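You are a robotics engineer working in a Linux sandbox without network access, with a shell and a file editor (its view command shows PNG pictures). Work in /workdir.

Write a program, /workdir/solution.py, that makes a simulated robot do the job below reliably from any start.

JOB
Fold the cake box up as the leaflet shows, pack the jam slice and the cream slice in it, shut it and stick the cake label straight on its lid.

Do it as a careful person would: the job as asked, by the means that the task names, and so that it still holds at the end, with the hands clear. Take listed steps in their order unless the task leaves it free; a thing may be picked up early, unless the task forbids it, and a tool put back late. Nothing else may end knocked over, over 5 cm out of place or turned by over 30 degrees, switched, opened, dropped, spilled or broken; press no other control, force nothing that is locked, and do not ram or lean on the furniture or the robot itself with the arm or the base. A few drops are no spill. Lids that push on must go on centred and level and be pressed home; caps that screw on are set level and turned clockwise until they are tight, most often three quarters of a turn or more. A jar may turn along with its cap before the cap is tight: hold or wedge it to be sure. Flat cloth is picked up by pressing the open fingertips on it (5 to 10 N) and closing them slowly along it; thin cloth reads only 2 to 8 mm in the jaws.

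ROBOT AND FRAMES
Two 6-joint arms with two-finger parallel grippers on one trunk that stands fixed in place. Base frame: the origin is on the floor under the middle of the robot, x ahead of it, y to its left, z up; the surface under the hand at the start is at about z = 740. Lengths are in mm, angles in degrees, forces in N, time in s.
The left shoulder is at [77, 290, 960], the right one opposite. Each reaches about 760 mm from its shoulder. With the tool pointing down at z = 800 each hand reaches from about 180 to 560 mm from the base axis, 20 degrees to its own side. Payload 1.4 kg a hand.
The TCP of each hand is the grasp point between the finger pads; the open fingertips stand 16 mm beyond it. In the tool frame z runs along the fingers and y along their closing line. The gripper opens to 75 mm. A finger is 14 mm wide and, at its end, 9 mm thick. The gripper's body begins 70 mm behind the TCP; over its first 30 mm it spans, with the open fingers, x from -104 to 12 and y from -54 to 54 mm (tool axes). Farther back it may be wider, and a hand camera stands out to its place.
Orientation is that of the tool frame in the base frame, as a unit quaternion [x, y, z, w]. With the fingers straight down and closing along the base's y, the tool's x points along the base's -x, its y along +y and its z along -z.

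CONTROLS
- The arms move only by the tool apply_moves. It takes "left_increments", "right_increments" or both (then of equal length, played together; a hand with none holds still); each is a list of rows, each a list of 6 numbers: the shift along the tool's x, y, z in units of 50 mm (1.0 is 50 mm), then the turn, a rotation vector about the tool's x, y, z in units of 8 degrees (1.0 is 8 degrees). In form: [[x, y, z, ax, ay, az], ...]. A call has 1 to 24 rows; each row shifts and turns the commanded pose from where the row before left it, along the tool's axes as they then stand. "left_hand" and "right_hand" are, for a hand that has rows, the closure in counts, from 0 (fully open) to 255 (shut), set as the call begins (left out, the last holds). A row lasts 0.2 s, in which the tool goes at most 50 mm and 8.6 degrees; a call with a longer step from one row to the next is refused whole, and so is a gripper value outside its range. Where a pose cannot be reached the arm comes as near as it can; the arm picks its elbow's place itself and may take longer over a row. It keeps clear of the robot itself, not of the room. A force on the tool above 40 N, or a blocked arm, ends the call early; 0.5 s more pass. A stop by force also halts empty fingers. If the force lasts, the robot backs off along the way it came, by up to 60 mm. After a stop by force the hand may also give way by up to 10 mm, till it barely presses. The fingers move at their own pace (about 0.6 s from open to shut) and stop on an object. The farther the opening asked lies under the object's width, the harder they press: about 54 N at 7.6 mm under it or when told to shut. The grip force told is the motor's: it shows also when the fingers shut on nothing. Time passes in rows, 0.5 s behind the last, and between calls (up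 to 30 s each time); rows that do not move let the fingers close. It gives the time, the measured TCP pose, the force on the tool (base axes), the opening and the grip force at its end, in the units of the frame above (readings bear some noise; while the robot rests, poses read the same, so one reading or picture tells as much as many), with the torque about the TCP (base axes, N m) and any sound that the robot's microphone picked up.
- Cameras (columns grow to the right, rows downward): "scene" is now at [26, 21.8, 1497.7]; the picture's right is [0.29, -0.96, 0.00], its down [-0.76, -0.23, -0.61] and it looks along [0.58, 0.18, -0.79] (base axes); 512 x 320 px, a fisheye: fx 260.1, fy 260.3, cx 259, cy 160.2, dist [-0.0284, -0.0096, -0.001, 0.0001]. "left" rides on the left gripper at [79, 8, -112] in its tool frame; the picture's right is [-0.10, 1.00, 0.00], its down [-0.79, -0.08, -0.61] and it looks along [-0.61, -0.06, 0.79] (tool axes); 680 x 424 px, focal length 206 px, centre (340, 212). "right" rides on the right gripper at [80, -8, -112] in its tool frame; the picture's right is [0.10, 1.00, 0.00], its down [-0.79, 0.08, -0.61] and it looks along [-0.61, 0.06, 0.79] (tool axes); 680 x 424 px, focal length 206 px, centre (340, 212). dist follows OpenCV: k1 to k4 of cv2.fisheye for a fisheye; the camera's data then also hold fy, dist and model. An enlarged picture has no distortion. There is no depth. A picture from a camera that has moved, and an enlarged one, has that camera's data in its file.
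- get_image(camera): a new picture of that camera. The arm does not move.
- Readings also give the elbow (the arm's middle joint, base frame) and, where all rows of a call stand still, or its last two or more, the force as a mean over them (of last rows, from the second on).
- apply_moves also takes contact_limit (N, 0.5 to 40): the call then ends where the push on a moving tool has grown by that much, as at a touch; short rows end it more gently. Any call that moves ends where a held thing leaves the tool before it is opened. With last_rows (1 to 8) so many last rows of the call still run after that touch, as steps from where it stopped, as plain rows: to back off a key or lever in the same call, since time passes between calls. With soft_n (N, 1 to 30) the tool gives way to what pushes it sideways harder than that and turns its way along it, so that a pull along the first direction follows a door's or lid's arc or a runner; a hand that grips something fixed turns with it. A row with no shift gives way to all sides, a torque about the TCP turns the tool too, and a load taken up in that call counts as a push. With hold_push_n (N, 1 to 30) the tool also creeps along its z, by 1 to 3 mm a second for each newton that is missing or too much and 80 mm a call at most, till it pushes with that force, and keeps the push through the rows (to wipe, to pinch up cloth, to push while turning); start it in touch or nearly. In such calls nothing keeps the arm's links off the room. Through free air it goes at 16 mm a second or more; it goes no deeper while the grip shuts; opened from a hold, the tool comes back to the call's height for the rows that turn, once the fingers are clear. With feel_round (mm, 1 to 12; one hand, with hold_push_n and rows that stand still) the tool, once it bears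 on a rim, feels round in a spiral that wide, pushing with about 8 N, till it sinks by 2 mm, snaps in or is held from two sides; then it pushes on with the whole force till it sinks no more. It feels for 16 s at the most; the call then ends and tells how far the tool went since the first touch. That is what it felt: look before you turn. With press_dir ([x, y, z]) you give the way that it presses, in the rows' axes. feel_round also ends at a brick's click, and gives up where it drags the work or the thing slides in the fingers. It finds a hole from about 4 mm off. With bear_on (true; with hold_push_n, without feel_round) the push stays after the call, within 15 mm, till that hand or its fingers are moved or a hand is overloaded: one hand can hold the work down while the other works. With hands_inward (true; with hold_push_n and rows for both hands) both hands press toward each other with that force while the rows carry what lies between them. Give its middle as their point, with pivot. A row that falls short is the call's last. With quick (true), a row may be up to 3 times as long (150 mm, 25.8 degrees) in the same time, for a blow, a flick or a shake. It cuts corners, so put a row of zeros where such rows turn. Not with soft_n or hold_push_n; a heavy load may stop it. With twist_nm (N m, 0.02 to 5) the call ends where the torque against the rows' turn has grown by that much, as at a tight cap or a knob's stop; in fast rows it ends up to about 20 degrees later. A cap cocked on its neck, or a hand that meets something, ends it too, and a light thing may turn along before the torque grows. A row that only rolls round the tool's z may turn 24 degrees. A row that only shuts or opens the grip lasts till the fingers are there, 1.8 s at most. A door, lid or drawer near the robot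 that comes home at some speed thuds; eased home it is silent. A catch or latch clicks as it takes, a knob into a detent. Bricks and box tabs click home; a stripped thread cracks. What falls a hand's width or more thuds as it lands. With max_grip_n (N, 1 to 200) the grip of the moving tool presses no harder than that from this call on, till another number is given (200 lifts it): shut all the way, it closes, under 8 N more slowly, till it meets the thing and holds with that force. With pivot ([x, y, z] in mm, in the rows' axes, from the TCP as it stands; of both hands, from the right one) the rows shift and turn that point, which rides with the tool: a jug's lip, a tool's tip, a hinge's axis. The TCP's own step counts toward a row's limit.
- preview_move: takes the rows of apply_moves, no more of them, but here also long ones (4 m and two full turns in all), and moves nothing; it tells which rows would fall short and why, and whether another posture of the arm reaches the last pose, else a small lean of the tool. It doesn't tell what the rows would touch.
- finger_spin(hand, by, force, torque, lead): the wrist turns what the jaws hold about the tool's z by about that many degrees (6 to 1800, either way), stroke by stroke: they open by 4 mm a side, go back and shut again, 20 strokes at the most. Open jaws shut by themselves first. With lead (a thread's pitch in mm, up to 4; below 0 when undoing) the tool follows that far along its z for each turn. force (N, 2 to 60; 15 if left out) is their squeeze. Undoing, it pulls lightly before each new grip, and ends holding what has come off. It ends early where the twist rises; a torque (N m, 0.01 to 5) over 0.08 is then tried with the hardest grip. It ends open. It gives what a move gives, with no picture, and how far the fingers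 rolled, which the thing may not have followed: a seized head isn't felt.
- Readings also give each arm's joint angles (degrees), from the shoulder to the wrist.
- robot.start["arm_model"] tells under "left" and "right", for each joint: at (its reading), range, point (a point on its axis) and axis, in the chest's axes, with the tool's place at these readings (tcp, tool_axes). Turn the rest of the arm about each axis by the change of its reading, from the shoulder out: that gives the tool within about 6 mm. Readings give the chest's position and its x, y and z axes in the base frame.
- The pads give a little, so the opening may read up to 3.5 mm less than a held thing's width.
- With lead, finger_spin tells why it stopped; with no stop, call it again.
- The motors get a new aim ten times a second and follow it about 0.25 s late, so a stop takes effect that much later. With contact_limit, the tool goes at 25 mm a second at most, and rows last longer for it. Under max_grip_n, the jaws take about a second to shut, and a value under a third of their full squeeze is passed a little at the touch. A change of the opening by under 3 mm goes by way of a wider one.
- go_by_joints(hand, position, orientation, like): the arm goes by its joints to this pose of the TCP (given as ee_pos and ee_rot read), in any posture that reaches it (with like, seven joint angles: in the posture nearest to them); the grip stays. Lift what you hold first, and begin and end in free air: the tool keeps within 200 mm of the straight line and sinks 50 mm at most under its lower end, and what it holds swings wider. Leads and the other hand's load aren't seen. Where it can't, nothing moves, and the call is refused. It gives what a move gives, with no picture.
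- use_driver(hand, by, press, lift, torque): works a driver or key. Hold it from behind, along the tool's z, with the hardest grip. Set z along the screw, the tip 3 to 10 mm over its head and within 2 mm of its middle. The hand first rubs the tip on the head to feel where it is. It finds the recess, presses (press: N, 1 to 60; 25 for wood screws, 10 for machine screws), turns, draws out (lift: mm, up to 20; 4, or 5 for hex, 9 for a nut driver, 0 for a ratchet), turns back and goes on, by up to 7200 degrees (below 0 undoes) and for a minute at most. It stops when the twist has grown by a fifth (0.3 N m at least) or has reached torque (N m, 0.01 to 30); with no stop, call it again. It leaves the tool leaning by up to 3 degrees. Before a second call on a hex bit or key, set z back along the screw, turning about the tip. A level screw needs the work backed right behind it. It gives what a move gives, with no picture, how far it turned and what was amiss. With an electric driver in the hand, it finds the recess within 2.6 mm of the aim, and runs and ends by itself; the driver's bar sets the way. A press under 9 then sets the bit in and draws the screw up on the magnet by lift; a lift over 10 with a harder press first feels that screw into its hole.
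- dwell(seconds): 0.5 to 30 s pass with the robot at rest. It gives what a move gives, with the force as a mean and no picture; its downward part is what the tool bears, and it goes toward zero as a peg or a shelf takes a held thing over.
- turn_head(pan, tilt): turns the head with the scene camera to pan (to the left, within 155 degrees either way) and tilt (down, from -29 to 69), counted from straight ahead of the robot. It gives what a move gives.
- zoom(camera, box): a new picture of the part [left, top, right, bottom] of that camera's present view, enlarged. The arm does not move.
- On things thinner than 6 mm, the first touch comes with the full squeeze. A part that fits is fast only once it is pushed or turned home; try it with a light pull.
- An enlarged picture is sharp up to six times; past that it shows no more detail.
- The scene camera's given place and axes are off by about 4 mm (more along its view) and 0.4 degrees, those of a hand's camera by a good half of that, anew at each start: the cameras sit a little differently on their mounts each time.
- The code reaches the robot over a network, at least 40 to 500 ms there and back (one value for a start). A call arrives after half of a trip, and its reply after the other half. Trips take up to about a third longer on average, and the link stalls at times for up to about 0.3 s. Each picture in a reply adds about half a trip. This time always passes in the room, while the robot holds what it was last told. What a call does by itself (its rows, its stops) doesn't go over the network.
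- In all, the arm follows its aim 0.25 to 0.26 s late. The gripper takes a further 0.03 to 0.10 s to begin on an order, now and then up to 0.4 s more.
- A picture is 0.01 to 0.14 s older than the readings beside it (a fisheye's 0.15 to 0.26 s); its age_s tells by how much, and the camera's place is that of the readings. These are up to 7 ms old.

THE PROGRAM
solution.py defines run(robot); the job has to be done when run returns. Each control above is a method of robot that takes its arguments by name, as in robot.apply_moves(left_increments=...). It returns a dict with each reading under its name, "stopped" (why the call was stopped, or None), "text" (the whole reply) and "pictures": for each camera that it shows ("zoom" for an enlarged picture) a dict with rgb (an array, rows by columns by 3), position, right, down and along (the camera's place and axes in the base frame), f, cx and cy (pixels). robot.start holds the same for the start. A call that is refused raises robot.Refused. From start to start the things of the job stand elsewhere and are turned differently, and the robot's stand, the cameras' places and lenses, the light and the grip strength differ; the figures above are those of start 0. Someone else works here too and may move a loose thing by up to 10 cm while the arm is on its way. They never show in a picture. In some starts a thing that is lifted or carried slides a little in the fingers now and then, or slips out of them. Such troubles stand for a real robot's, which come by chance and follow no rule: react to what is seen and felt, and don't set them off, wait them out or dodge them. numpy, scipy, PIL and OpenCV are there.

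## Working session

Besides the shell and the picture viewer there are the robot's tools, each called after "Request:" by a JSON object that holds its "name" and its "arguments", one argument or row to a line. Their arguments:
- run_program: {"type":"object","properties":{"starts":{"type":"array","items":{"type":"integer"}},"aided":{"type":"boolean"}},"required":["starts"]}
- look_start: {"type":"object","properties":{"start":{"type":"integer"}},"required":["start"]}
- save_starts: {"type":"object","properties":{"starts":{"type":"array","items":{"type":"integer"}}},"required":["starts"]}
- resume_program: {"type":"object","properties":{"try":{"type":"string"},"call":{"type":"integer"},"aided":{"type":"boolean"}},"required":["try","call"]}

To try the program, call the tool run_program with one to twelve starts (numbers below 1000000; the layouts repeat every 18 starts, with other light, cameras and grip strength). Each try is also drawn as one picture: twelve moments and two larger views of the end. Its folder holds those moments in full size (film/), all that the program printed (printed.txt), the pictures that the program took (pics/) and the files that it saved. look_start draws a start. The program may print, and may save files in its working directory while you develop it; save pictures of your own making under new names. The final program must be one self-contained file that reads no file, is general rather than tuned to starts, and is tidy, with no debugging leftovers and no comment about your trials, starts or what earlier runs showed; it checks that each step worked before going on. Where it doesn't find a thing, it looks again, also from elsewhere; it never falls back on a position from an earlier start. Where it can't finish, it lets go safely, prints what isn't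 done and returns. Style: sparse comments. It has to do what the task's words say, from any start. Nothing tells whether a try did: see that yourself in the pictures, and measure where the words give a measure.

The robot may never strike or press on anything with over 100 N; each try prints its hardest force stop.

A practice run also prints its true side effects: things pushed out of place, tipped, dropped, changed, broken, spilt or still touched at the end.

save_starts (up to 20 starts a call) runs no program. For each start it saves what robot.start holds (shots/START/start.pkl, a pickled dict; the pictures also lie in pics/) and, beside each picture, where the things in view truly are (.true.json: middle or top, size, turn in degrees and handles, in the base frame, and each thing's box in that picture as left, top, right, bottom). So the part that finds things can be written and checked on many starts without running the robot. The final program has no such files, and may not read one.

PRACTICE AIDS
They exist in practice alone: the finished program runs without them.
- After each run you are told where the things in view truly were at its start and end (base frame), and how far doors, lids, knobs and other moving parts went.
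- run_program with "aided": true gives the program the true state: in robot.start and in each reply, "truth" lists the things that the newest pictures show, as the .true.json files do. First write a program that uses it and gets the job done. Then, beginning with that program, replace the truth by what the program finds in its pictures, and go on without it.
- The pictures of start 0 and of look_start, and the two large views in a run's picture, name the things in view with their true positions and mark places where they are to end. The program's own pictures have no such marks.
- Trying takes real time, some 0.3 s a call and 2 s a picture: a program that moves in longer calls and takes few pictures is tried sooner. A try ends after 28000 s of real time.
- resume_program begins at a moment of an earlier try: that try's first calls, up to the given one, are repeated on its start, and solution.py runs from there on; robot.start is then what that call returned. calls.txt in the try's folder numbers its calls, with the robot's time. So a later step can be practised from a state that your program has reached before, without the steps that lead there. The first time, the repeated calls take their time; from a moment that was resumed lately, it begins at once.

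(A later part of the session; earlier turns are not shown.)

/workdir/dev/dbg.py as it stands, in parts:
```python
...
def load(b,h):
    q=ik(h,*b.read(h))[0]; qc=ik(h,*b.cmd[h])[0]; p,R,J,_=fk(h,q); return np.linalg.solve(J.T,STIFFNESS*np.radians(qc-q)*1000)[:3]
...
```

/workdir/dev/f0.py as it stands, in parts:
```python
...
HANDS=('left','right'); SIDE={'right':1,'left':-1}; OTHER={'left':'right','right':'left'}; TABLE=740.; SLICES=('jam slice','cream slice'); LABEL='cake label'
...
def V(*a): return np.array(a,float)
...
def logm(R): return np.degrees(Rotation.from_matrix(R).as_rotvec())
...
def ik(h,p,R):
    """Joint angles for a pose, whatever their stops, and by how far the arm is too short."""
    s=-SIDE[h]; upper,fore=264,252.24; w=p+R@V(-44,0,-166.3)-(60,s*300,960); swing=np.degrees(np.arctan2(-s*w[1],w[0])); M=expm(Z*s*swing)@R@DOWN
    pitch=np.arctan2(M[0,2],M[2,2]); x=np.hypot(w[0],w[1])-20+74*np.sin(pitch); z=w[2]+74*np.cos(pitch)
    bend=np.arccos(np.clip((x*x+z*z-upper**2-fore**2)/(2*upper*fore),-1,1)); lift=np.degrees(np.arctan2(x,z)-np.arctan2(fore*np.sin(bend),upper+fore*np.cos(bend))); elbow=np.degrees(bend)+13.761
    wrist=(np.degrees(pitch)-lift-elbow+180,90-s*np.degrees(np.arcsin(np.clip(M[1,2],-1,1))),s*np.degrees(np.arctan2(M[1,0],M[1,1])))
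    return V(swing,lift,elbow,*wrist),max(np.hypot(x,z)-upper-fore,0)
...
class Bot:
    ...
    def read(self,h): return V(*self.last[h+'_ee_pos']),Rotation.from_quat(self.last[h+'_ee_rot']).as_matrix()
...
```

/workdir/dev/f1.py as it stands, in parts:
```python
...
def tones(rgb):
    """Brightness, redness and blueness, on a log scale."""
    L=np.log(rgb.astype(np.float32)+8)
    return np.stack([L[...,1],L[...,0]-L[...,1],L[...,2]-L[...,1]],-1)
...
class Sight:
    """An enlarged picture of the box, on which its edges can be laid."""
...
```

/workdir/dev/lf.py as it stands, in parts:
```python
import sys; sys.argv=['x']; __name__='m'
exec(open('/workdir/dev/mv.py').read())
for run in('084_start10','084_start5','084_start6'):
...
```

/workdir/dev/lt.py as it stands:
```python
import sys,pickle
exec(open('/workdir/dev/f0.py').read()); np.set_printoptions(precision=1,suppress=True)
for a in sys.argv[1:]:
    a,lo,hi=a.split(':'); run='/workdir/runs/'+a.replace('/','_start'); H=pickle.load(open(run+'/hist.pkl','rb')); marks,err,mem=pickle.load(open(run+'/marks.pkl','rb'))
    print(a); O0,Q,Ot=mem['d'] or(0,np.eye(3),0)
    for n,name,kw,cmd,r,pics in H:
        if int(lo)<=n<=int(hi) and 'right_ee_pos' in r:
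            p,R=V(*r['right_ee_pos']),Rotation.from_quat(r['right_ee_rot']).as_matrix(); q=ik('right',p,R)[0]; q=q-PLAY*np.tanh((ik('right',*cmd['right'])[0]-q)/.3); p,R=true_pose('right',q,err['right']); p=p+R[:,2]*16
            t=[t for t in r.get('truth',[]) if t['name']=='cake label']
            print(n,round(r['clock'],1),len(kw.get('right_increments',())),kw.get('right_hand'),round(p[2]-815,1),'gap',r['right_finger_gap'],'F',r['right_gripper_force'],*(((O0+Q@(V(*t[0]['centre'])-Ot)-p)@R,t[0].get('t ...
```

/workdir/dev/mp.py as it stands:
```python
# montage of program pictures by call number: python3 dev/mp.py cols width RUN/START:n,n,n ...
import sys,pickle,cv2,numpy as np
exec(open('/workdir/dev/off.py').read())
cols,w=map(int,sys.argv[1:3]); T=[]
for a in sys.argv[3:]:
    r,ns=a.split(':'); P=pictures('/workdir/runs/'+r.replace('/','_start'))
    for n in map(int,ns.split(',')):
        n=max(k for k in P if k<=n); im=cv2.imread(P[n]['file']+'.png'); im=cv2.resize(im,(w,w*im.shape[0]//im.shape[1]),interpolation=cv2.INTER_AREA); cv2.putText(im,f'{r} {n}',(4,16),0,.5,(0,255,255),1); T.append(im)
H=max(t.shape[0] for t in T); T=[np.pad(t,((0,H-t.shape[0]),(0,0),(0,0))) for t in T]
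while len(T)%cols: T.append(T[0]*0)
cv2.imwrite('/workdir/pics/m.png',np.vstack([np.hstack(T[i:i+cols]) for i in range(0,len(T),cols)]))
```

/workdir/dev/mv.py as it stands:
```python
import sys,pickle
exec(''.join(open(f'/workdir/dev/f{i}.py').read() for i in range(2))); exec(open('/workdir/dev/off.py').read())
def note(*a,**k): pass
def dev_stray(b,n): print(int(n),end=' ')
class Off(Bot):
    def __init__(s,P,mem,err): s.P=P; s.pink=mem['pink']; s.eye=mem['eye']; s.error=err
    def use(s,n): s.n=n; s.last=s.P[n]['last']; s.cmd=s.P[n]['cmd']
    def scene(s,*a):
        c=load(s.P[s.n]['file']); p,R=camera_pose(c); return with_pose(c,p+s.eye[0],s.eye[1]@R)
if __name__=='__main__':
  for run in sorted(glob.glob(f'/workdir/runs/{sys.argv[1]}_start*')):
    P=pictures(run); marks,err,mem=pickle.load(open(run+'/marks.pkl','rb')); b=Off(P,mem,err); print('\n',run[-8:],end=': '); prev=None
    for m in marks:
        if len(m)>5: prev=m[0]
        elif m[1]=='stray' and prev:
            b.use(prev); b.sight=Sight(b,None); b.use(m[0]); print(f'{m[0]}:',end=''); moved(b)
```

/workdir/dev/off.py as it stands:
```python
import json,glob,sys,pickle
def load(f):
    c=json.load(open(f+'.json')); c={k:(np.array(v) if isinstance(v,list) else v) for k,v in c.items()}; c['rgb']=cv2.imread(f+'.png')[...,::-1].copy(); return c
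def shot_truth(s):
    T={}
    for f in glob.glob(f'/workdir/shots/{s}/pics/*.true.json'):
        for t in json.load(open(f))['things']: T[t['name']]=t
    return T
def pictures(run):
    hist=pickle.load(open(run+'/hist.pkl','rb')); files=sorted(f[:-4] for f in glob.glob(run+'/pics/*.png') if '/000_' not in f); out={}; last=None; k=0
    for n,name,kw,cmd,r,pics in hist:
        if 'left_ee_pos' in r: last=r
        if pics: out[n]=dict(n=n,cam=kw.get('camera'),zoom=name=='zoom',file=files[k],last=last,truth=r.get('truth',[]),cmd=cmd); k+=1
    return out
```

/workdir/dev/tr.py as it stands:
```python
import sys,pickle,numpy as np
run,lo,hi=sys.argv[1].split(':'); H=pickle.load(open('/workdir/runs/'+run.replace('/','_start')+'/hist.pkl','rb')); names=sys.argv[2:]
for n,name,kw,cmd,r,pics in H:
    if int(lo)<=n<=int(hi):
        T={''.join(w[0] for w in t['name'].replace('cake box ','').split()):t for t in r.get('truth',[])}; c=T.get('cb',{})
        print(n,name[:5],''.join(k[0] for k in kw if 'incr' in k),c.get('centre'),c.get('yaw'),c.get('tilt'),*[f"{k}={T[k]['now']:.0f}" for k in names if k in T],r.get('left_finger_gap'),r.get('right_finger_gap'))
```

```bash
cd /workdir; python3 dev/mp.py 4 300 087/8:299,301 087/3:303,305,329,352 087/13:95,98; python3 dev/lt.py 087/14:508:520; awk '/== ear left f/{f=1} /== side_wall left/{f=0} f' runs/087_start3/log.txt | cut -c1-150 | sed 's/  */ /g'; sed -n '/^== slide_box/,/UPSET/p' runs/087_start13/log.txt | head -8 | cut -c1-150; awk '/== side_wall right/{f=1} f' runs/087_start8/log.txt | tail -22 | head -14 | cut -c1-150 | sed 's/  */ /g'
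```

```text
087/14
508 843.5 13 None 7.1 gap 38.4 F 0.4 [-25.    0.7 -25.8] 8 
510 844.8 1 None 3.0 gap 38.4 F 0.2 [-24.9   0.9 -26.1] 9 
511 845.8 1 None 3.7 gap 38.4 F 0.0 [-23.5   1.7 -25.4] 8 
512 847.5 5 None -25.0 gap 38.4 F 0.1 [-24.9  -0.  -26.3] 9 
513 848.9 2 92 -24.7 gap 48.2 F 0.0 [-25.7  -0.8  -4.9] 4 
514 850.0 2 58 -24.5 gap 58.3 F 0.1 [-25.4   0.3  -1.8] 3 
515 851.7 5 None 2.5 gap 58.3 F 0.0 [-25.   -1.   25.3] 3 
517 854.7 9 None 94.2 gap 58.3 F 0.1 [-80.2 322.1 114. ] 3 
519 857.7 7 214 29.7 gap 11.7 F 0.0 [-5.8  1.  52.7] 3 
520 858.8 2 None -7.3 gap 11.7 F 0.0 [-4.8  0.8 15.7] 3 
== ear left f
321 521 at fw=87 lfe=-29 llw=100? l=-68? | 380 -18 -92.0 [-88 -75 17] [7 8 5]
322 524 90 fw=87 lfe=17 llw=100? l=-68? | 399 -26 -99.0 [-95 -45 17] [ 8 15 3]
323 526 170 fw=87 lfe=11 llw=100? l=-68? | 399 -26 -98.0 [-88 -57 24] [20 19 1]
325 529 ear fw=87 lfe=5 llw=100? l=-68? | 395 -23 -94.0 2 [-118 -45 74] [ 7 8 12]
329 LOOK q0.83 [-0.6 0.1] 0.5 tilt3 l-67+4 tf46-6 rlw100+12
329 UPSET ear hinge lfe stands at 4 degrees
== ear left f
334 LOOK q0.97 [ 0.2 -0.3] 0.0 rlw100+15
337 STRAY 147
340 553 held fw=88 bw=83 | 380 -13 -91.0 [ 49 -48 24] [-2 2 -7]
341 LOOK q0.84 [-0.6 -0.4] -0.3 tf46-4 rlw100+12
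344 559 at fw=88 lfe=5 llw=100? l=-67? | 380 -13 -91.0 [-101 -71 32] [10 11 -6]
345 561 90 fw=91 lfe=11 llw=100? l=-67? | 396 -26 -99.0 [-86 -36 30] [ 9 16 -3]
346 563 170 fw=91 lfe=5 llw=100? l=-67? | 396 -26 -99.0 1 [-83 -44 39] [13 10 -6]
348 567 ear fw=91 lfe=5 llw=100? l=-67? | 392 -22 -94.0 3 [-113 -47 76] [ 6 9 11]
352 LOOK q0.78 [-0.4 0.1] 0.1 tilt3 l-67+5 tf46-7 rlw100+11
352 UPSET ear hinge lfe stands at 6 degrees
== ear left f
357 LOOK q0.97 [-0.1 -0.4] -0.2 tf46-4 rlw100+15
360 STRAY 0
363 590 held fw=91 bw=83 | 385 -15 -91.0 3 [ 48 -45 26] [ 0 -7 -8]
364 LOOK q0.81 [-0.6 -0.4] -0.3 tilt3 l-66+5 tf46-6 rlw100+11
367 596 at fw=91 lfe=5 llw=100? l=-66? | 385 -15 -92.0 2 [-101 -72 16] [6 8 6]
368 599 90 fw=91 lfe=100 llw=100? l=-66? | 386 -16 -92.0 2 [-92 -11 23] [10 10 6]
369 601 170 fw=89 lfe=172 llw=100? l=-66? | 385 -16 -92.0 1 [-65 -33 21] [17 17 3]
371 604 ear fw=89 lfe=88 llw=100? l=-66? | 385 -15 -92.0 1 [-119 -45 73] [10 13 12]
373 LOOK q0.82 [-0.4 0.1] 0.0 tilt1 tf46-5 rlw100+12 lfe88-7
== slide_box left -1
89 STRAY 0
94 146 carried | 405 -68 -76.0  [-143   -1   81] [ 0 -1  1]
98 LOOK q0.88 [-0.8 -0.3] 0.5  lwt46+20 liw8-22
98 UPSET slide_box the box did not follow the hand
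== slide_box left -1
101 STRAY 0
106 162 carried | 337 -23 -89.0  [-140   -1   81] [-1 -2  1]
277 475 18 fw=88 bw=64 rfe=89 rbe=89 row=89 rwt=86 riw=82 | 364 -9 -89.0 [88 -6 4] [-1 1 -4]
282 LOOK q0.85 [-0.5 0.4] -0.1 rlw99+18 llw100-7
287 492 ear held fw=85 bw=64? rfe=89 rbe=89 row=89 rwt=81 riw=87 | 364 -8 -88.0 3 [-114 56 23] [ 2 8 -1]
288 495 upright fw=86 bw=64? rfe=89 rbe=89 row=89 rwt=67 riw=101 | 364 -7 -88.0 5 [-116 56 26] [ -1 -11 -9]
289 497 eased fw=85 bw=64? rfe=91 rbe=91 row=90 rwt=88 riw=79 | 365 -8 -89.0 [-113 52 22] [ 2 7 -3]
289 497 18 fw=85 bw=64? rfe=91 rbe=91 row=90 rwt=88 riw=79 | 365 -8 -89.0 [89 -5 6] [-2 2 -5]
 [290] ['heard: click']
290 499 11 fw=85 bw=64? rfe=89 rbe=89 row=90 rwt=89 riw=91 | 365 -8 -89.0 [91 -6 4] [ 1 -2 -3]
293 502 side fw=85? bw=64? rfe=89 rbe=89 row=89 rwt=92 riw=87 | 366 -9 -88.0 [97 -6 86] [ 1 -3 2]
298 LOOK q0.96 [-0.1 0.1] 0.4 bw64+24 l-63-5 rlw99+16 llw100-9
== ear left b
301 STRAY 600
301 UPSET ear the box has been moved
== ear left b
```

View /workdir/pics/m.png

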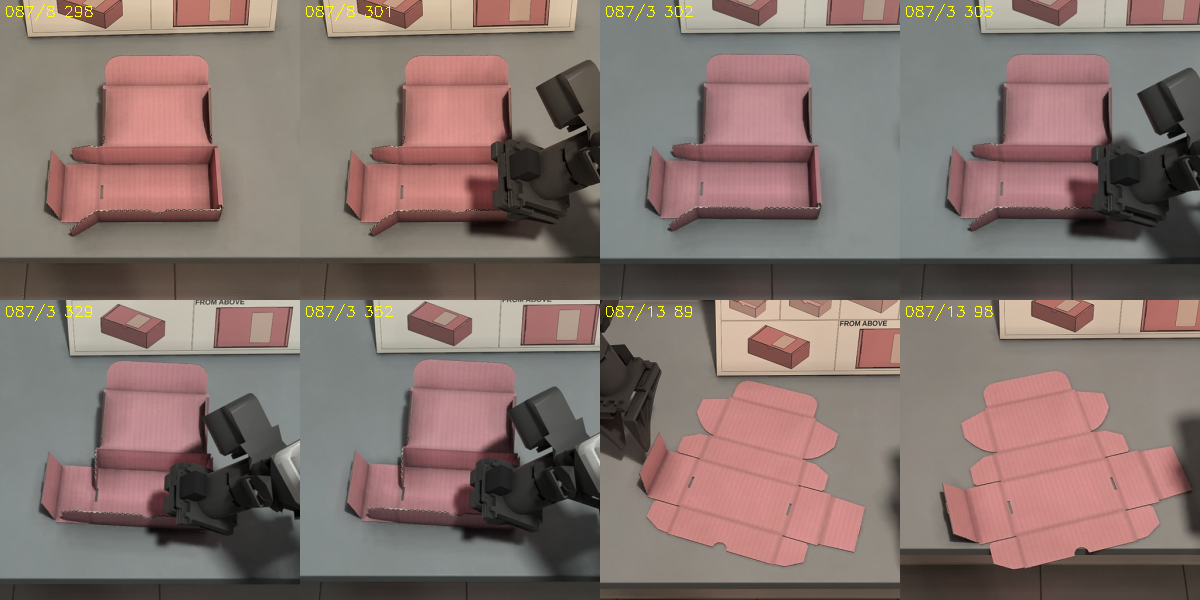

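```bash
cd /workdir; for s in 0 1 2 4 7 9 11 12 13 14; do awk '/== ear left f/{f=1} /== side_wall left/{f=0} f' runs/087_start$s/log.txt | grep -E " (at|90|170|ear) " | sed 's/  */ /g; s/llw.*|//; s/^[0-9]* [0-9]* //' | tr '\n' ';' | cut -c1-260; echo; done; python3 - <<'E'
import pickle,numpy as np
exec(open('/workdir/dev/f0.py').read()); np.set_printoptions(precision=1,suppress=True,linewidth=200)
H=pickle.load(open('/workdir/runs/087_start3/hist.pkl','rb'))
for n,name,kw,cmd,r,pics in H:
    if 317<=n<=326 and 'left_ee_pos' in r:
        q=ik('left',V(*r['left_ee_pos']),Rotation.from_quat(r['left_ee_rot']).as_matrix())[0]; qc=ik('left',*cmd['left'])[0]
        q2=ik('right',V(*r['right_ee_pos']),Rotation.from_quat(r['right_ee_rot']).as_matrix())[0]; qc2=ik('right',*cmd['right'])[0]
        print(n,q,qc-q,V(*r['left_force']),'|',qc2-q2,V(*r['right_force']),V(*r['right_ee_pos']))
E
sed -n '/^== side_flap/,/UPSET/p' runs/087_start13/log.txt | head -16 | cut -c1-130 | sed 's/  */ /g'; python3 dev/tr.py 087/13:86:94 lwt liw
```

```text
== ear left f;at fw=87 lfe=-33  382 -16 -89.0 [-87 -79 24] [ 1 0 -1];90 fw=88 lfe=94  384 -17 -90.0 [-91 -18 31] [ 5 6 -1];170 fw=88 lfe=172  382 -17 -89.0 1 [-69 -36 29] [11 8 0];ear fw=88 lfe=90  382 -17 -89.0 [-119 -49 81] [3 2 3];

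== ear left f;at fw=88 lfe=-20  409 -19 -88.0 [-97 -79 24] [-2 -2 -1];90 fw=88 lfe=89  409 -19 -88.0 [-93 -18 30] [ 2 1 -1];170 fw=88 lfe=172  408 -19 -87.0 [-69 -37 28] [9 5 0];ear fw=88 lfe=89  408 -19 -87.0 [-120 -50 81] [-4 -5 1];

== ear left f;at fw=88 lfe=-33  378 -9 -89.0 [-90 -80 25] [ 3 3 -2];90 fw=88 lfe=89  378 -9 -89.0 [-94 -19 29] [5 4 0];170 fw=88 lfe=172  377 -9 -89.0 [-70 -37 27] [6 2 0];ear fw=88 lfe=89  377 -9 -89.0 [-122 -50 81] [1 0 2];

== ear left f;at fw=88 lfe=-26  399 49 -90.0 [-92 -78 24] [ 3 3 -1];90 fw=88 lfe=88  400 49 -90.0 [-93 -18 28] [3 4 1];170 fw=88 lfe=172  399 50 -90.0 [-66 -37 27] [5 1 0];ear fw=88 lfe=87  399 50 -90.0 [-119 -49 82] [2 6 3];

== ear left f;at fw=87 lfe=-31  374 -15 -90.0 [-87 -80 24] [ 1 2 -1];90 fw=87 lfe=97  375 -15 -91.0 [-88 -16 31] [2 2 0];170 fw=87 lfe=172  374 -15 -90.0 [-64 -36 28] [8 5 0];ear fw=87 lfe=91  374 -15 -90.0 [-118 -49 82] [2 1 2];

== ear left f;at fw=87 lfe=-26  377 2 -87.0 [-93 -79 25] [ 2 2 -1];90 fw=87 lfe=90  378 1 -87.0 [-93 -18 29] [4 4 0];170 fw=87 lfe=172  377 2 -86.0 [-70 -37 27] [6 1 0];ear fw=87 lfe=88  377 2 -86.0 [-121 -52 80] [-2 -1 2];

== ear left f;at fw=88 lfe=-27  373 -16 -91.0 [-91 -76 24] [-2 -4 0];90 fw=88 lfe=93  374 -17 -91.0 [-90 -18 29] [1 0 0];170 fw=88 lfe=172  373 -16 -90.0 [-66 -38 28] [ 4 0 -1];ear fw=88 lfe=92  373 -16 -90.0 [-118 -51 80] [-4 -5 2];

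== ear left f;at fw=88 lfe=-29  375 -17 -92.0 [-88 -78 25] [-1 -1 -1];90 fw=88 lfe=92  375 -17 -93.0 [-91 -16 29] [3 2 0];170 fw=88 lfe=172  375 -17 -92.0 [-66 -36 27] [4 0 0];ear fw=88 lfe=89  375 -17 -92.0 [-119 -47 82] [ 1 -1 2];

== ear left f;at fw=87 lfe=-24  404 -16 -91.0 [-94 -79 24] [-1 -1 0];90 fw=87 lfe=92  405 -16 -92.0 [-92 -19 30] [4 5 0];170 fw=87 lfe=172  404 -16 -91.0 [-66 -38 28] [ 1 -2 -1];ear fw=87 lfe=90  404 -16 -91.0 [-118 -48 81] [-4 -5 1];

== ear left f;at fw=87 lfe=-32  394 48 -90.0 [-90 -81 23] [1 0 0];90 fw=87 lfe=88  395 48 -90.0 [-94 -18 28] [2 1 0];170 fw=87 lfe=172  393 49 -89.0 [-68 -38 27] [ 4 -3 0];ear fw=87 lfe=90  394 49 -89.0 [-121 -51 81] [ 1 -1 2];

317 [  2.1   3.4 116.   57.7  88.7   1.1] [ 0.5 -0.2 -2.2  4.4  0.5  2. ] [ 4.6 -1.4  0.5] | [ 0.2  2.2  0.8  4.3  1.4 -0.3] [-1.4 -0.2  8.6] [326.2 -76.6 776.2]
319 [ 43.1  23.2 117.9  27.3  88.2 -15. ] [ 0.3  0.1 -2.2  3.9 -0.9  1.4] [-1.6  3.4  2.2] | [ 0.2  2.2  0.8  4.3  1.4 -0.3] [-1.8  0.5  8.3] [326.1 -76.5 776.2]
320 [ 43.4  23.1 116.7  30.3  87.5 -13.9] [ 0.3  0.4 -3.2  4.7 -1.3  1.7] [-2.4  2.4  0.4] | [ 0.2  2.2  0.8  4.3  1.4 -0.3] [-1.5  0.6  9.2] [326.1 -76.5 776.2]
321 [ 43.7  28.7 118.1  21.7  87.9 -14.6] [-0.1 -0.2 -1.5  3.3 -0.6  1.1] [-0.9  0.5  6.4] | [ 0.2  2.2  0.8  4.3  1.4 -0.3] [-0.8  0.5  8.6] [326.1 -76.5 776.2]
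322 [ 37.8  27.7 120.3  14.5  92.4  17.5] [-0.7 -0.3 -2.8 -2.   1.9  1.6] [-9.7  8.4  2.5] | [ 0.5  1.9  0.7  6.7 -0.9 -1. ] [ 0.5 -0.2  5.8] [337.5 -78.7 775.2]
323 [39.5 41.4 95.5 45.4 91.9 21. ] [ 1.1  0.9 -2.9 -1.1 -3.4  1.1] [-2.6  7.   3.9] | [ 0.6  1.9  0.7  6.7 -0.9 -1.1] [ 0.1 -1.2  7.6] [337.8 -79.4 775.2]
324 [ 36.3  26.3 125.1   8.7  92.   11.8] [-0.5 -1.9 -1.6  2.3  1.8  1.2] [ 1.3 -2.7 -1.4] | [ 0.6  1.9  0.9  6.3 -0.7 -1.1] [-0.4 -1.9  9. ] [337.  -79.1 775.2]
325 [ 36.5  13.5 126.   17.5  94.3  12.1] [ 0.  -0.8 -2.2  5.  -0.2  1.6] [ 0.5  0.  -2.2] | [ 0.6  1.9  0.9  6.1 -0.5 -0.9] [ 0.1 -2.1  8.4] [336.3 -79.2 775.1]
326 [  2.2   3.2 116.2  57.7  88.9   1.4] [ 0.4 -0.  -2.4  4.4  0.3  1.7] [-0.1 -0.3 -0.1] | [ 0.6  1.9  0.9  6.  -0.3 -0.5] [-0.1 -1.2  7.6] [336.  -79.1 775.1]
== side_flap left -18
62 LOOK q0.93 [-0.2 -0.6] -0.0 
66 STRAY 0
74 108 lift low=0 lwt=21 liw=27 | 466 -9 -108.0 [-174 -19 41] [-28 95 5]
77 112 rest low=0 lwt=4 liw=8 | 466 -9 -108.0 [-203 -19 4] [0 6 0]
79 119 44 low=0 lwt=19 liw=22 | 467 -9 -108.0 [-153 -19 13] [ 34 -61 3]
82 124 155 low=0 lwt=134 liw=18 | 467 -9 -108.0 [-101 -19 28] [ 11 -32 -7]
84 129 flap low=0 lwt=73 liw=10 | 467 -8 -108.0 [-178 -18 80] [ 47 -195 -36]
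86 LOOK q0.93 [ 0.3 -1.1] -0.1 lwt73+4 liw10-6
== slide_box left -1
89 STRAY 0
94 146 carried | 405 -68 -76.0 [-143 -1 81] [ 0 -1 1]
98 LOOK q0.88 [-0.8 -0.3] 0.5 lwt46+20 liw8-22
98 UPSET slide_box the box did not follow the hand
== side_flap right 18
112 STRAY 0
86 zoom  [467.0, -8.0, 741.0] -108.0 0 lwt=73 liw=10 None None
87 apply l [467.0, -8.0, 741.0] -108.0 0 lwt=73 liw=10 44.8 0.0
88 apply l [467.0, -8.0, 741.0] -108.0 0 lwt=73 liw=10 44.8 0.0
89 zoom  [467.0, -8.0, 741.0] -108.0 0 lwt=73 liw=10 None None
90 apply l [467.0, -8.0, 741.0] -108.0 0 lwt=83 liw=13 44.7 0.0
91 apply l [467.0, -9.0, 741.0] -108.0 0 lwt=77 liw=15 0.0 0.0
92 apply l [402.0, -57.0, 741.0] -78.0 0 lwt=40 liw=6 0.0 0.0
93 apply l [405.0, -68.0, 741.0] -76.0 0 lwt=46 liw=8 45.4 0.0
94 apply l [405.0, -68.0, 741.0] -76.0 0 lwt=46 liw=8 45.4 0.0
```

```bash
cd /workdir; cat > dev/mv2.py <<'E'
import sys; sys.argv=sys.argv; src=open('/workdir/dev/mv.py').read().split("if __name__")[0]; exec(src)
T=[]
for a in sys.argv[1:]:
    r,n0,n1=a.split(':'); run='/workdir/runs/'+r.replace('/','_start'); P=pictures(run); marks,err,mem=pickle.load(open(run+'/marks.pkl','rb')); b=Off(P,mem,err)
    b.use(int(n0)); s=Sight(b,None); b.use(int(n1)); now=Sight(b,None); before=cv2.dilate(np.maximum(s.pink,s.hidden),np.ones((11,11)))>.3
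    stray=cv2.morphologyEx((now.card&~now.arms&~before).astype(np.uint8),cv2.MORPH_OPEN,np.ones((5,5)))>0; im=now.c['rgb'][...,::-1].copy(); Tn=tones(now.c['rgb'])
    print(a,im.shape,stray.sum(),'tones stray',Tn[stray].mean(0),'card',np.percentile(Tn[s.card&now.card],(5,50),0),b.pink); im[stray]=(0,255,0); T.append(cv2.resize(im,(330,330)))
cv2.imwrite('/workdir/pics/m.png',np.hstack(T))
E
python3 dev/mv2.py 087/8:298:301 087/3:302:305 087/7:314:317; grep -n "def tones" -A4 dev/f1.py
```

```text
087/8:298:301 (512, 512, 3) 600 tones stray [ 3.3818095   0.27091908 -0.08136035] card [[ 4.06044292  0.360286   -0.1082139 ]
 [ 4.83628178  0.40546513 -0.05218601]] 0.3742823600769043
087/3:302:305 (512, 512, 3) 292 tones stray [3.538369   0.17699756 0.0175367 ] card [[ 4.07753754  0.26501322 -0.02469254]
 [ 4.82831383  0.31633759  0.02777958]] 0.2860250473022461
087/7:314:317 (512, 512, 3) 219 tones stray [3.208804   0.16372323 0.03366927] card [[4.07753754 0.23923841 0.00966215]
 [4.7874918  0.29663467 0.06301308]] 0.26966381072998047
68:def tones(rgb):
69-    """Brightness, redness and blueness, on a log scale."""
70-    L=np.log(rgb.astype(np.float32)+8)
71-    return np.stack([L[...,1],L[...,0]-L[...,1],L[...,2]-L[...,1]],-1)
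72-def plan_view(c,centre,z,half,mm):
```

View /workdir/pics/m.png

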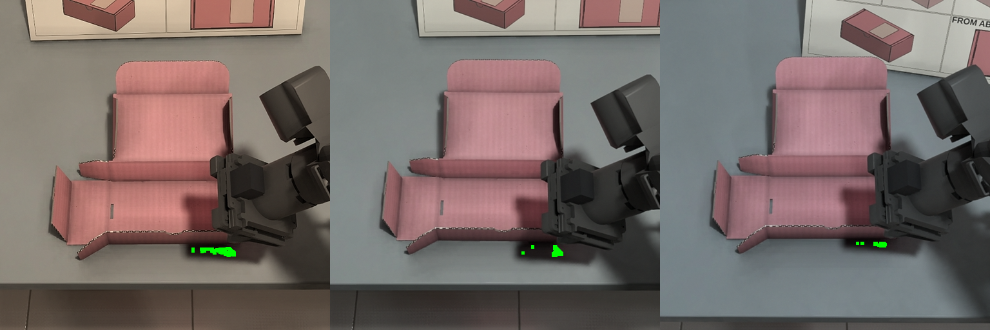

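```bash
cd /workdir; cat > dev/sag.py <<'E'
import pickle,sys,glob,numpy as np
exec(open('/workdir/dev/f0.py').read()); np.set_printoptions(precision=1,suppress=True,linewidth=200)
for run in sorted(glob.glob(f'/workdir/runs/{sys.argv[1]}_start*')):
    H=pickle.load(open(run+'/hist.pkl','rb')); out=[]
    for h in HANDS:
        D=[]
        for n,name,kw,cmd,r,pics in H:
            if h+'_increments' in kw and r[h+'_ee_pos'][2]>830:
                q=ik(h,V(*r[h+'_ee_pos']),Rotation.from_quat(r[h+'_ee_rot']).as_matrix())[0]; D.append((n,*(ik(h,*cmd[h])[0]-q)))
        D=V(*D); a,c=D[D[:,0]<200,1:],D[D[:,0]>=200,1:]; out+=[np.median(a,0),np.median(c,0)[1:4],np.percentile(abs(D[:,1:]-np.median(D[:,1:],0)),75,0)[1:4],'|']
    print(run.split('start')[-1],*out)
E
python3 dev/sag.py 087 | sed 's/  */ /g; s/\[ /[/g'
```

```text
0 [0.1 -0.3 0.3 -0.4 0.1 0. ] [-0.2 -0. 0.1] [0.5 0.7 0.6] | [-0.1 -0.2 -0. 0.1 0. -0.1] [0.1 -0.1 0.3] [0.6 0.5 0.7] |
1 [0.1 -0.3 0. -0.2 0.2 -0. ] [-0.3 -0.1 0.1] [0.5 0.5 0.6] | [0.1 0.1 -0.1 0.2 0.1 -0.1] [-0.3 0.2 -0.5] [0.6 0.6 0.9] |
11 [0.1 -0.1 -0.1 -0.1 0.3 0.1] [-0.2 0. -0. ] [0.7 0.6 0.5] | [0.1 -0.1 -0.2 0.1 0.1 0.2] [-0. 0.2 0.1] [0.7 0.7 1. ] |
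12 [0.1 -0.1 -0.5 0.3 0.1 0.1] [-0.1 -0.5 0.5] [0.5 0.5 0.5] | [-0.1 -0.2 0.1 -0.1 0.1 0.2] [-0.3 0.2 -0.1] [0.5 0.5 0.8] |
13 [-0. -0.3 0.1 -0.1 -0. -0. ] [-0.2 -0.1 0.3] [0.5 0.6 0.6] | [0.1 -0.1 -0.1 0.1 0.2 0.1] [-0. 0.2 -0.1] [0.6 0.6 0.7] |
14 [-0. -0.3 -0.2 0.3 -0.1 0.1] [-0.1 -0.1 0.3] [0.5 0.5 0.8] | [0. 0.1 -0.3 0.2 0.1 0.1] [0.2 -0.3 0. ] [0.4 0.6 0.5] |
2 [0.1 -0.3 0.1 -0. 0.1 -0. ] [-0.2 -0.1 0.1] [0.4 0.4 0.6] | [-0.1 -0.3 0. 0.1 0.1 -0. ] [-0.2 0.2 -0.1] [0.5 0.5 0.7] |
3 [0.2 -0.1 -0.2 0. 0.2 0.1] [-0.2 -0.5 0.3] [0.7 1.2 0.9] | [-0.2 -0. -0.1 0.2 0.1 -0. ] [-0.2 0.1 0.1] [0.7 0.5 0.8] |
4 [0.1 0.2 -0.5 0.5 -0.2 0.1] [-0.2 0.2 0.5] [0.6 0.9 0.9] | [0.2 -0.4 0.1 -0.1 0.3 0. ] [-0.3 0. -0.1] [0.6 0.7 0.5] |
7 [0. -0.1 -0.4 0.5 0. 0.1] [-0.1 -0.3 0.2] [0.5 0.5 0.5] | [-0.1 0. -0.5 0.4 0.1 0.1] [-0.1 -0. 0.2] [0.6 0.6 0.8] |
8 [0.1 -0.2 -0.4 0.4 0. 0. ] [0.3 -0.5 -0.1] [0.6 0.7 0.8] | [0. -0.3 -0. 0.1 0.2 0.2] [-0.2 -0.2 0.4] [0.5 0.6 0.7] |
9 [0.1 -0.1 -0.1 0.1 0.3 -0.2] [0. -0.1 -0.1] [0.5 0.5 0.4] | [0. -0.2 0. -0. 0.1 -0. ] [-0.2 0.3 -0.2] [0.5 0.4 0.7] |
```

```bash
cd /workdir; python3 - <<'E'
import pickle,numpy as np
exec(open('/workdir/dev/f0.py').read()); np.set_printoptions(precision=1,suppress=True,linewidth=200)
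for s in (3,0):
  H=pickle.load(open(f'/workdir/runs/087_start{s}/hist.pkl','rb')); print(s)
  for n,name,kw,cmd,r,pics in H:
    if 'left_increments' in kw and (280<=n<=317 or (s==3 and 360<n<440 and n%5==0)) and(s==3 or n>305):
        q=ik('left',V(*r['left_ee_pos']),Rotation.from_quat(r['left_ee_rot']).as_matrix())[0]; qc=ik('left',*cmd['left'])[0]
        print(n,np.round(q).astype(int),qc-q,V(*r['left_force']).round(),V(*r['left_ee_pos'])-cmd['left'][0],logm(Rotation.from_quat(r['left_ee_rot']).as_matrix()@cmd['left'][1].T),[l[:150] for l in r['text'].split('\n') if not l.startswith(('clock','left','right','chest','head pan','stops so'))])
E
```

```text
3
280 [  3   3 114  62  89   3] [-0.6 -0.2  0.2 -0.  -0.3 -0.3] [-1.  1.  2.] [ 0.5 -1.9 -0.1] [ 0.3  0.1 -0.3] []
282 [ 20  47  78  59  62 -77] [-0.2  0.   0.3 -0.2 -0.5 -0.3] [1. 0. 2.] [0.5 0.  1.2] [ 0.5 -0.1  0.1] []
283 [ 20  47  79  59  62 -78] [-0.2  0.2  0.2 -0.4 -0.8 -0.4] [ 1. -1. -0.] [-0.7  0.7  1.3] [0.9 0.  0. ] []
284 [ 22  49  82  52  62 -75] [ 0.1  0.1  0.1 -0.4 -0.5 -0.1] [0. 0. 2.] [0.4 2.1 1.1] [ 0.5 -0.   0.2] []
285 [ 22  49  84  51  62 -75] [ 0.2 -0.8  0.3 -0.6 -0.  -0. ] [ 2. -1. -0.] [-2.4  2.4 -4.3] [0.5 1.  0.2] []
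286 [ 22  48  84  53  61 -73] [0. 0. 0. 0. 0. 0.] [ 2. -1.  3.] [0. 0. 0.] [0. 0. 0.] ['stopped in row 1 (right hand): the held thing left the tool; the commanded pose is now the measured one']
287 [ 22  48  85  52  61 -75] [ 0.2  0.4 -0.4 -1.8  0.1 -0.3] [-5.  3.  4.] [-7.6  4.3  2.2] [0.6 1.8 0.5] []
288 [ 25  33 112  20  69 -71] [ 1.2  1.5  1.7  3.9  1.4 -0. ] [ 5.  0. 11.] [ 32.2 -11.6  19. ] [-4.3 -5.7  0.9] []
289 [ 24  38 101  33  67 -74] [-0.1  1.4 -0.7  2.5 -0.7  1.1] [-4.  3.  2.] [10.8 -3.2  6.9] [-0.7 -3.7 -1. ] []
298 [ 24  39 100  33  66 -74] [-0.2  0.1 -1.   2.3 -0.6  1.4] [-5.  2.  1.] [ 4.1 -1.1 -2.9] [-0.1 -2.1 -1.4] []
299 [ 24  39 100  33  66 -74] [-0.1  0.1 -1.   2.7 -0.5  1.3] [-0.  0.  1.] [ 5.5 -1.5 -2.8] [-0.3 -2.4 -1.2] []
300 [ 21  32  96  46  65 -78] [-0.7 -0.4 -2.   3.4 -0.4  0.8] [-3.  0. -1.] [  0.6  -3.6 -10.5] [ 0.  -1.4 -1.3] []
301 [  2   3 117  58  89   1] [ 0.4  0.7 -2.8  4.2  0.6  2. ] [-4.  1. -1.] [  3.6   1.2 -10.1] [-0.6 -2.1 -1.6] []
310 [ 17  43  87  48  55 -97] [-0.8  0.7 -1.5  2.7 -0.7  1. ] [0. 1. 2.] [ 2.5 -5.2 -1.4] [-0.1 -2.6 -1.6] []
311 [ 17  44  86  50  54 -96] [-1.   0.7 -1.8  3.2 -0.6  0.8] [-2. -1.  0.] [ 1.8 -6.6 -2.6] [-0.2 -2.6 -1.6] []
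312 [ 19  46  88  42  55 -95] [-0.2 -0.3 -0.2  2.3 -0.1  1.4] [ 3. -1.  1.] [ 7.1 -3.9 -2.1] [-0.7 -2.5 -1.3] []
313 [ 32  26 136 -22  92  44] [ 0.7 -2.7 -0.8  3.2 -0.1  2.2] [ 2.  1. -2.] [  0.7   6.8 -15.3] [ 1.4 -0.5 -0.9] []
314 [ 44  33 119  -8 115  35] [-0.3  0.  -2.1  3.2  0.2  1.6] [-5.  5.  4.] [-3.6  0.9 -4.5] [ 0.2 -0.7 -1.5] []
315 [ 29  26 129  -9  90  17] [-0.2 -1.1 -1.3  4.7 -0.1  1.5] [-4.  2. -2.] [ 4.4 -2.5 -5.5] [-0.3 -2.4 -1.4] []
316 [ 29  13 133   1  90  17] [ 0.  -1.4 -1.6  5.2  0.   1.4] [ 5. -3. -3.] [ 6.  -2.1 -7.7] [-0.4 -2.3 -1.2] []
317 [  2   3 116  58  89   1] [ 0.5 -0.2 -2.2  4.4  0.5  2. ] [ 5. -1.  0.] [  6.7   2.  -11.5] [-0.5 -2.  -1.5] []
365 [ 40  23 118  27  88 -16] [ 0.3 -0.2 -2.   4.1 -1.   1.2] [-6.  4.  2.] [ 6.1  2.4 -8.2] [-0.3 -2.2 -0.7] []
370 [ 35  26 125   7  95  12] [-0.2 -1.  -2.   4.6 -0.8  1.3] [ 4. -4. -3.] [ 2.2  1.2 -9.6] [ 0.2 -1.9 -1. ] []
375 [ 25  22 117  24  90  24] [-0.2  0.2 -2.4  4.  -0.2  1.5] [-2.  2. -1.] [ 1.3  0.2 -7. ] [-0.2 -1.9 -1.5] []
380 [ 36  33 105  33 109  30] [-0.3  0.2 -1.4  3.3 -1.7  0.8] [ 1. -1. -0.] [ 5.7 -0.2 -2.9] [ 0.3 -2.5 -0.8] []
385 [ 41  32 109  16 102  36] [-0.  -0.3 -2.1  3.4 -1.1  1.5] [-2.  2. -1.] [ 1.   4.2 -8.3] [ 0.8 -1.5 -1. ] []
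390 [ 40  36 112  13 103  35] [-0.4  0.6  0.3  0.9 -1.3  0.2] [-0.  1.  3.] [ 6.7 -4.2  5.9] [-0.1 -2.1 -0.1] []
395 [ 38  34 113  14 102  34] [ 0.5 -0.7 -0.3  0.7  0.5  0.2] [-1.  1. -0.] [ 0.2  2.8 -5. ] [-0.1  0.5  0.1] []
400 [ 38  24 106  30 101  34] [ 0.2 -0.9  0.7 -0.4  0.5  0. ] [ 0.  0. -2.] [ 0.7 -0.4 -2.9] [-0.   0.8  0. ] []
415 [ -6  26 129   4  87  -4] [ 0.1 -0.4  0.3 -0.2  0.4  0.2] [1. 0. 1.] [-0.  -0.3 -1.5] [-0.3  0.3 -0.2] []
425 [ 49  49  83  32 104  46] [-0.   0.5 -0.  -0.2  0.3 -0.1] [ 1. -1.  2.] [-0.8 -1.1  3.3] [-0.4  0.1 -0. ] []
435 [-11  42  99  18  86  -9] [ 0.4 -0.5  0.9 -0.8  0.5  0.2] [-3. -0.  2.] [ 0.9  2.3 -0.2] [-0.4  0.3  0.1] []
0
307 [ 16  47  79  56  54 -94] [ 0.1  0.1  0.7 -0.9 -0.1  0.4] [2. 0. 2.] [1.8 0.9 3.8] [ 0.1 -0.3 -0.2] []
308 [ 16  47  80  54  54 -93] [ 0.1  0.3  0.4 -0.4 -0.2  0.1] [-1.  0.  2.] [2.2 1.1 3.6] [ 0.1 -0.4  0.1] []
309 [ 18  49  82  49  54 -91] [ 0.2  0.4  0.5 -0.5 -0.   0.5] [2. 0. 2.] [3.2 0.7 4.7] [-0.2 -0.6 -0.2] []
310 [ 31  26 131 -12  93  47] [ 0.3 -0.7 -0.2 -1.  -0.2  0.3] [ 3.  0. -1.] [-4.3  6.2 -7.4] [1.3 1.3 0.2] []
311 [ 42  34 112   4 115  38] [-0.4  1.6 -0.8 -1.5  0.3 -0. ] [-5.  2.  5.] [-6.9  1.   5.5] [ 0.2  0.7 -0.5] []
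312 [ 28  27 124   0  90  20] [-0.2  0.4 -0.7  0.8 -0.1 -0.3] [-6.  2.  2.] [-0.8 -0.9  0.9] [-0.3 -0.5  0.1] []
313 [ 28  15 128   9  90  20] [ 0.  -0.5 -0.5  1.5 -0.1 -0. ] [ 2. -1. -3.] [ 1.3 -0.4 -3.4] [-0.2 -0.4  0. ] []
314 [  2   7 111  65  88   3] [-0.1  0.3 -0.8  0.5  0.4 -0.3] [-1. -1. -1.] [-2.  -1.6 -1.8] [-0.4  0.   0.2] []
316 [ 42  25 113  36  87 -11] [ 0.3  0.5 -0.3  0.2  0.2 -0.1] [0. 1. 2.] [0.5 0.9 1.7] [-0.4 -0.1  0.4] []
317 [ 43  26 112  36  87 -11] [ 0.3  0.2 -0.2  0.1  0.3  0.2] [-2.  2.  1.] [0.4 0.8 0.6] [-0.3  0.1  0.1] []
```

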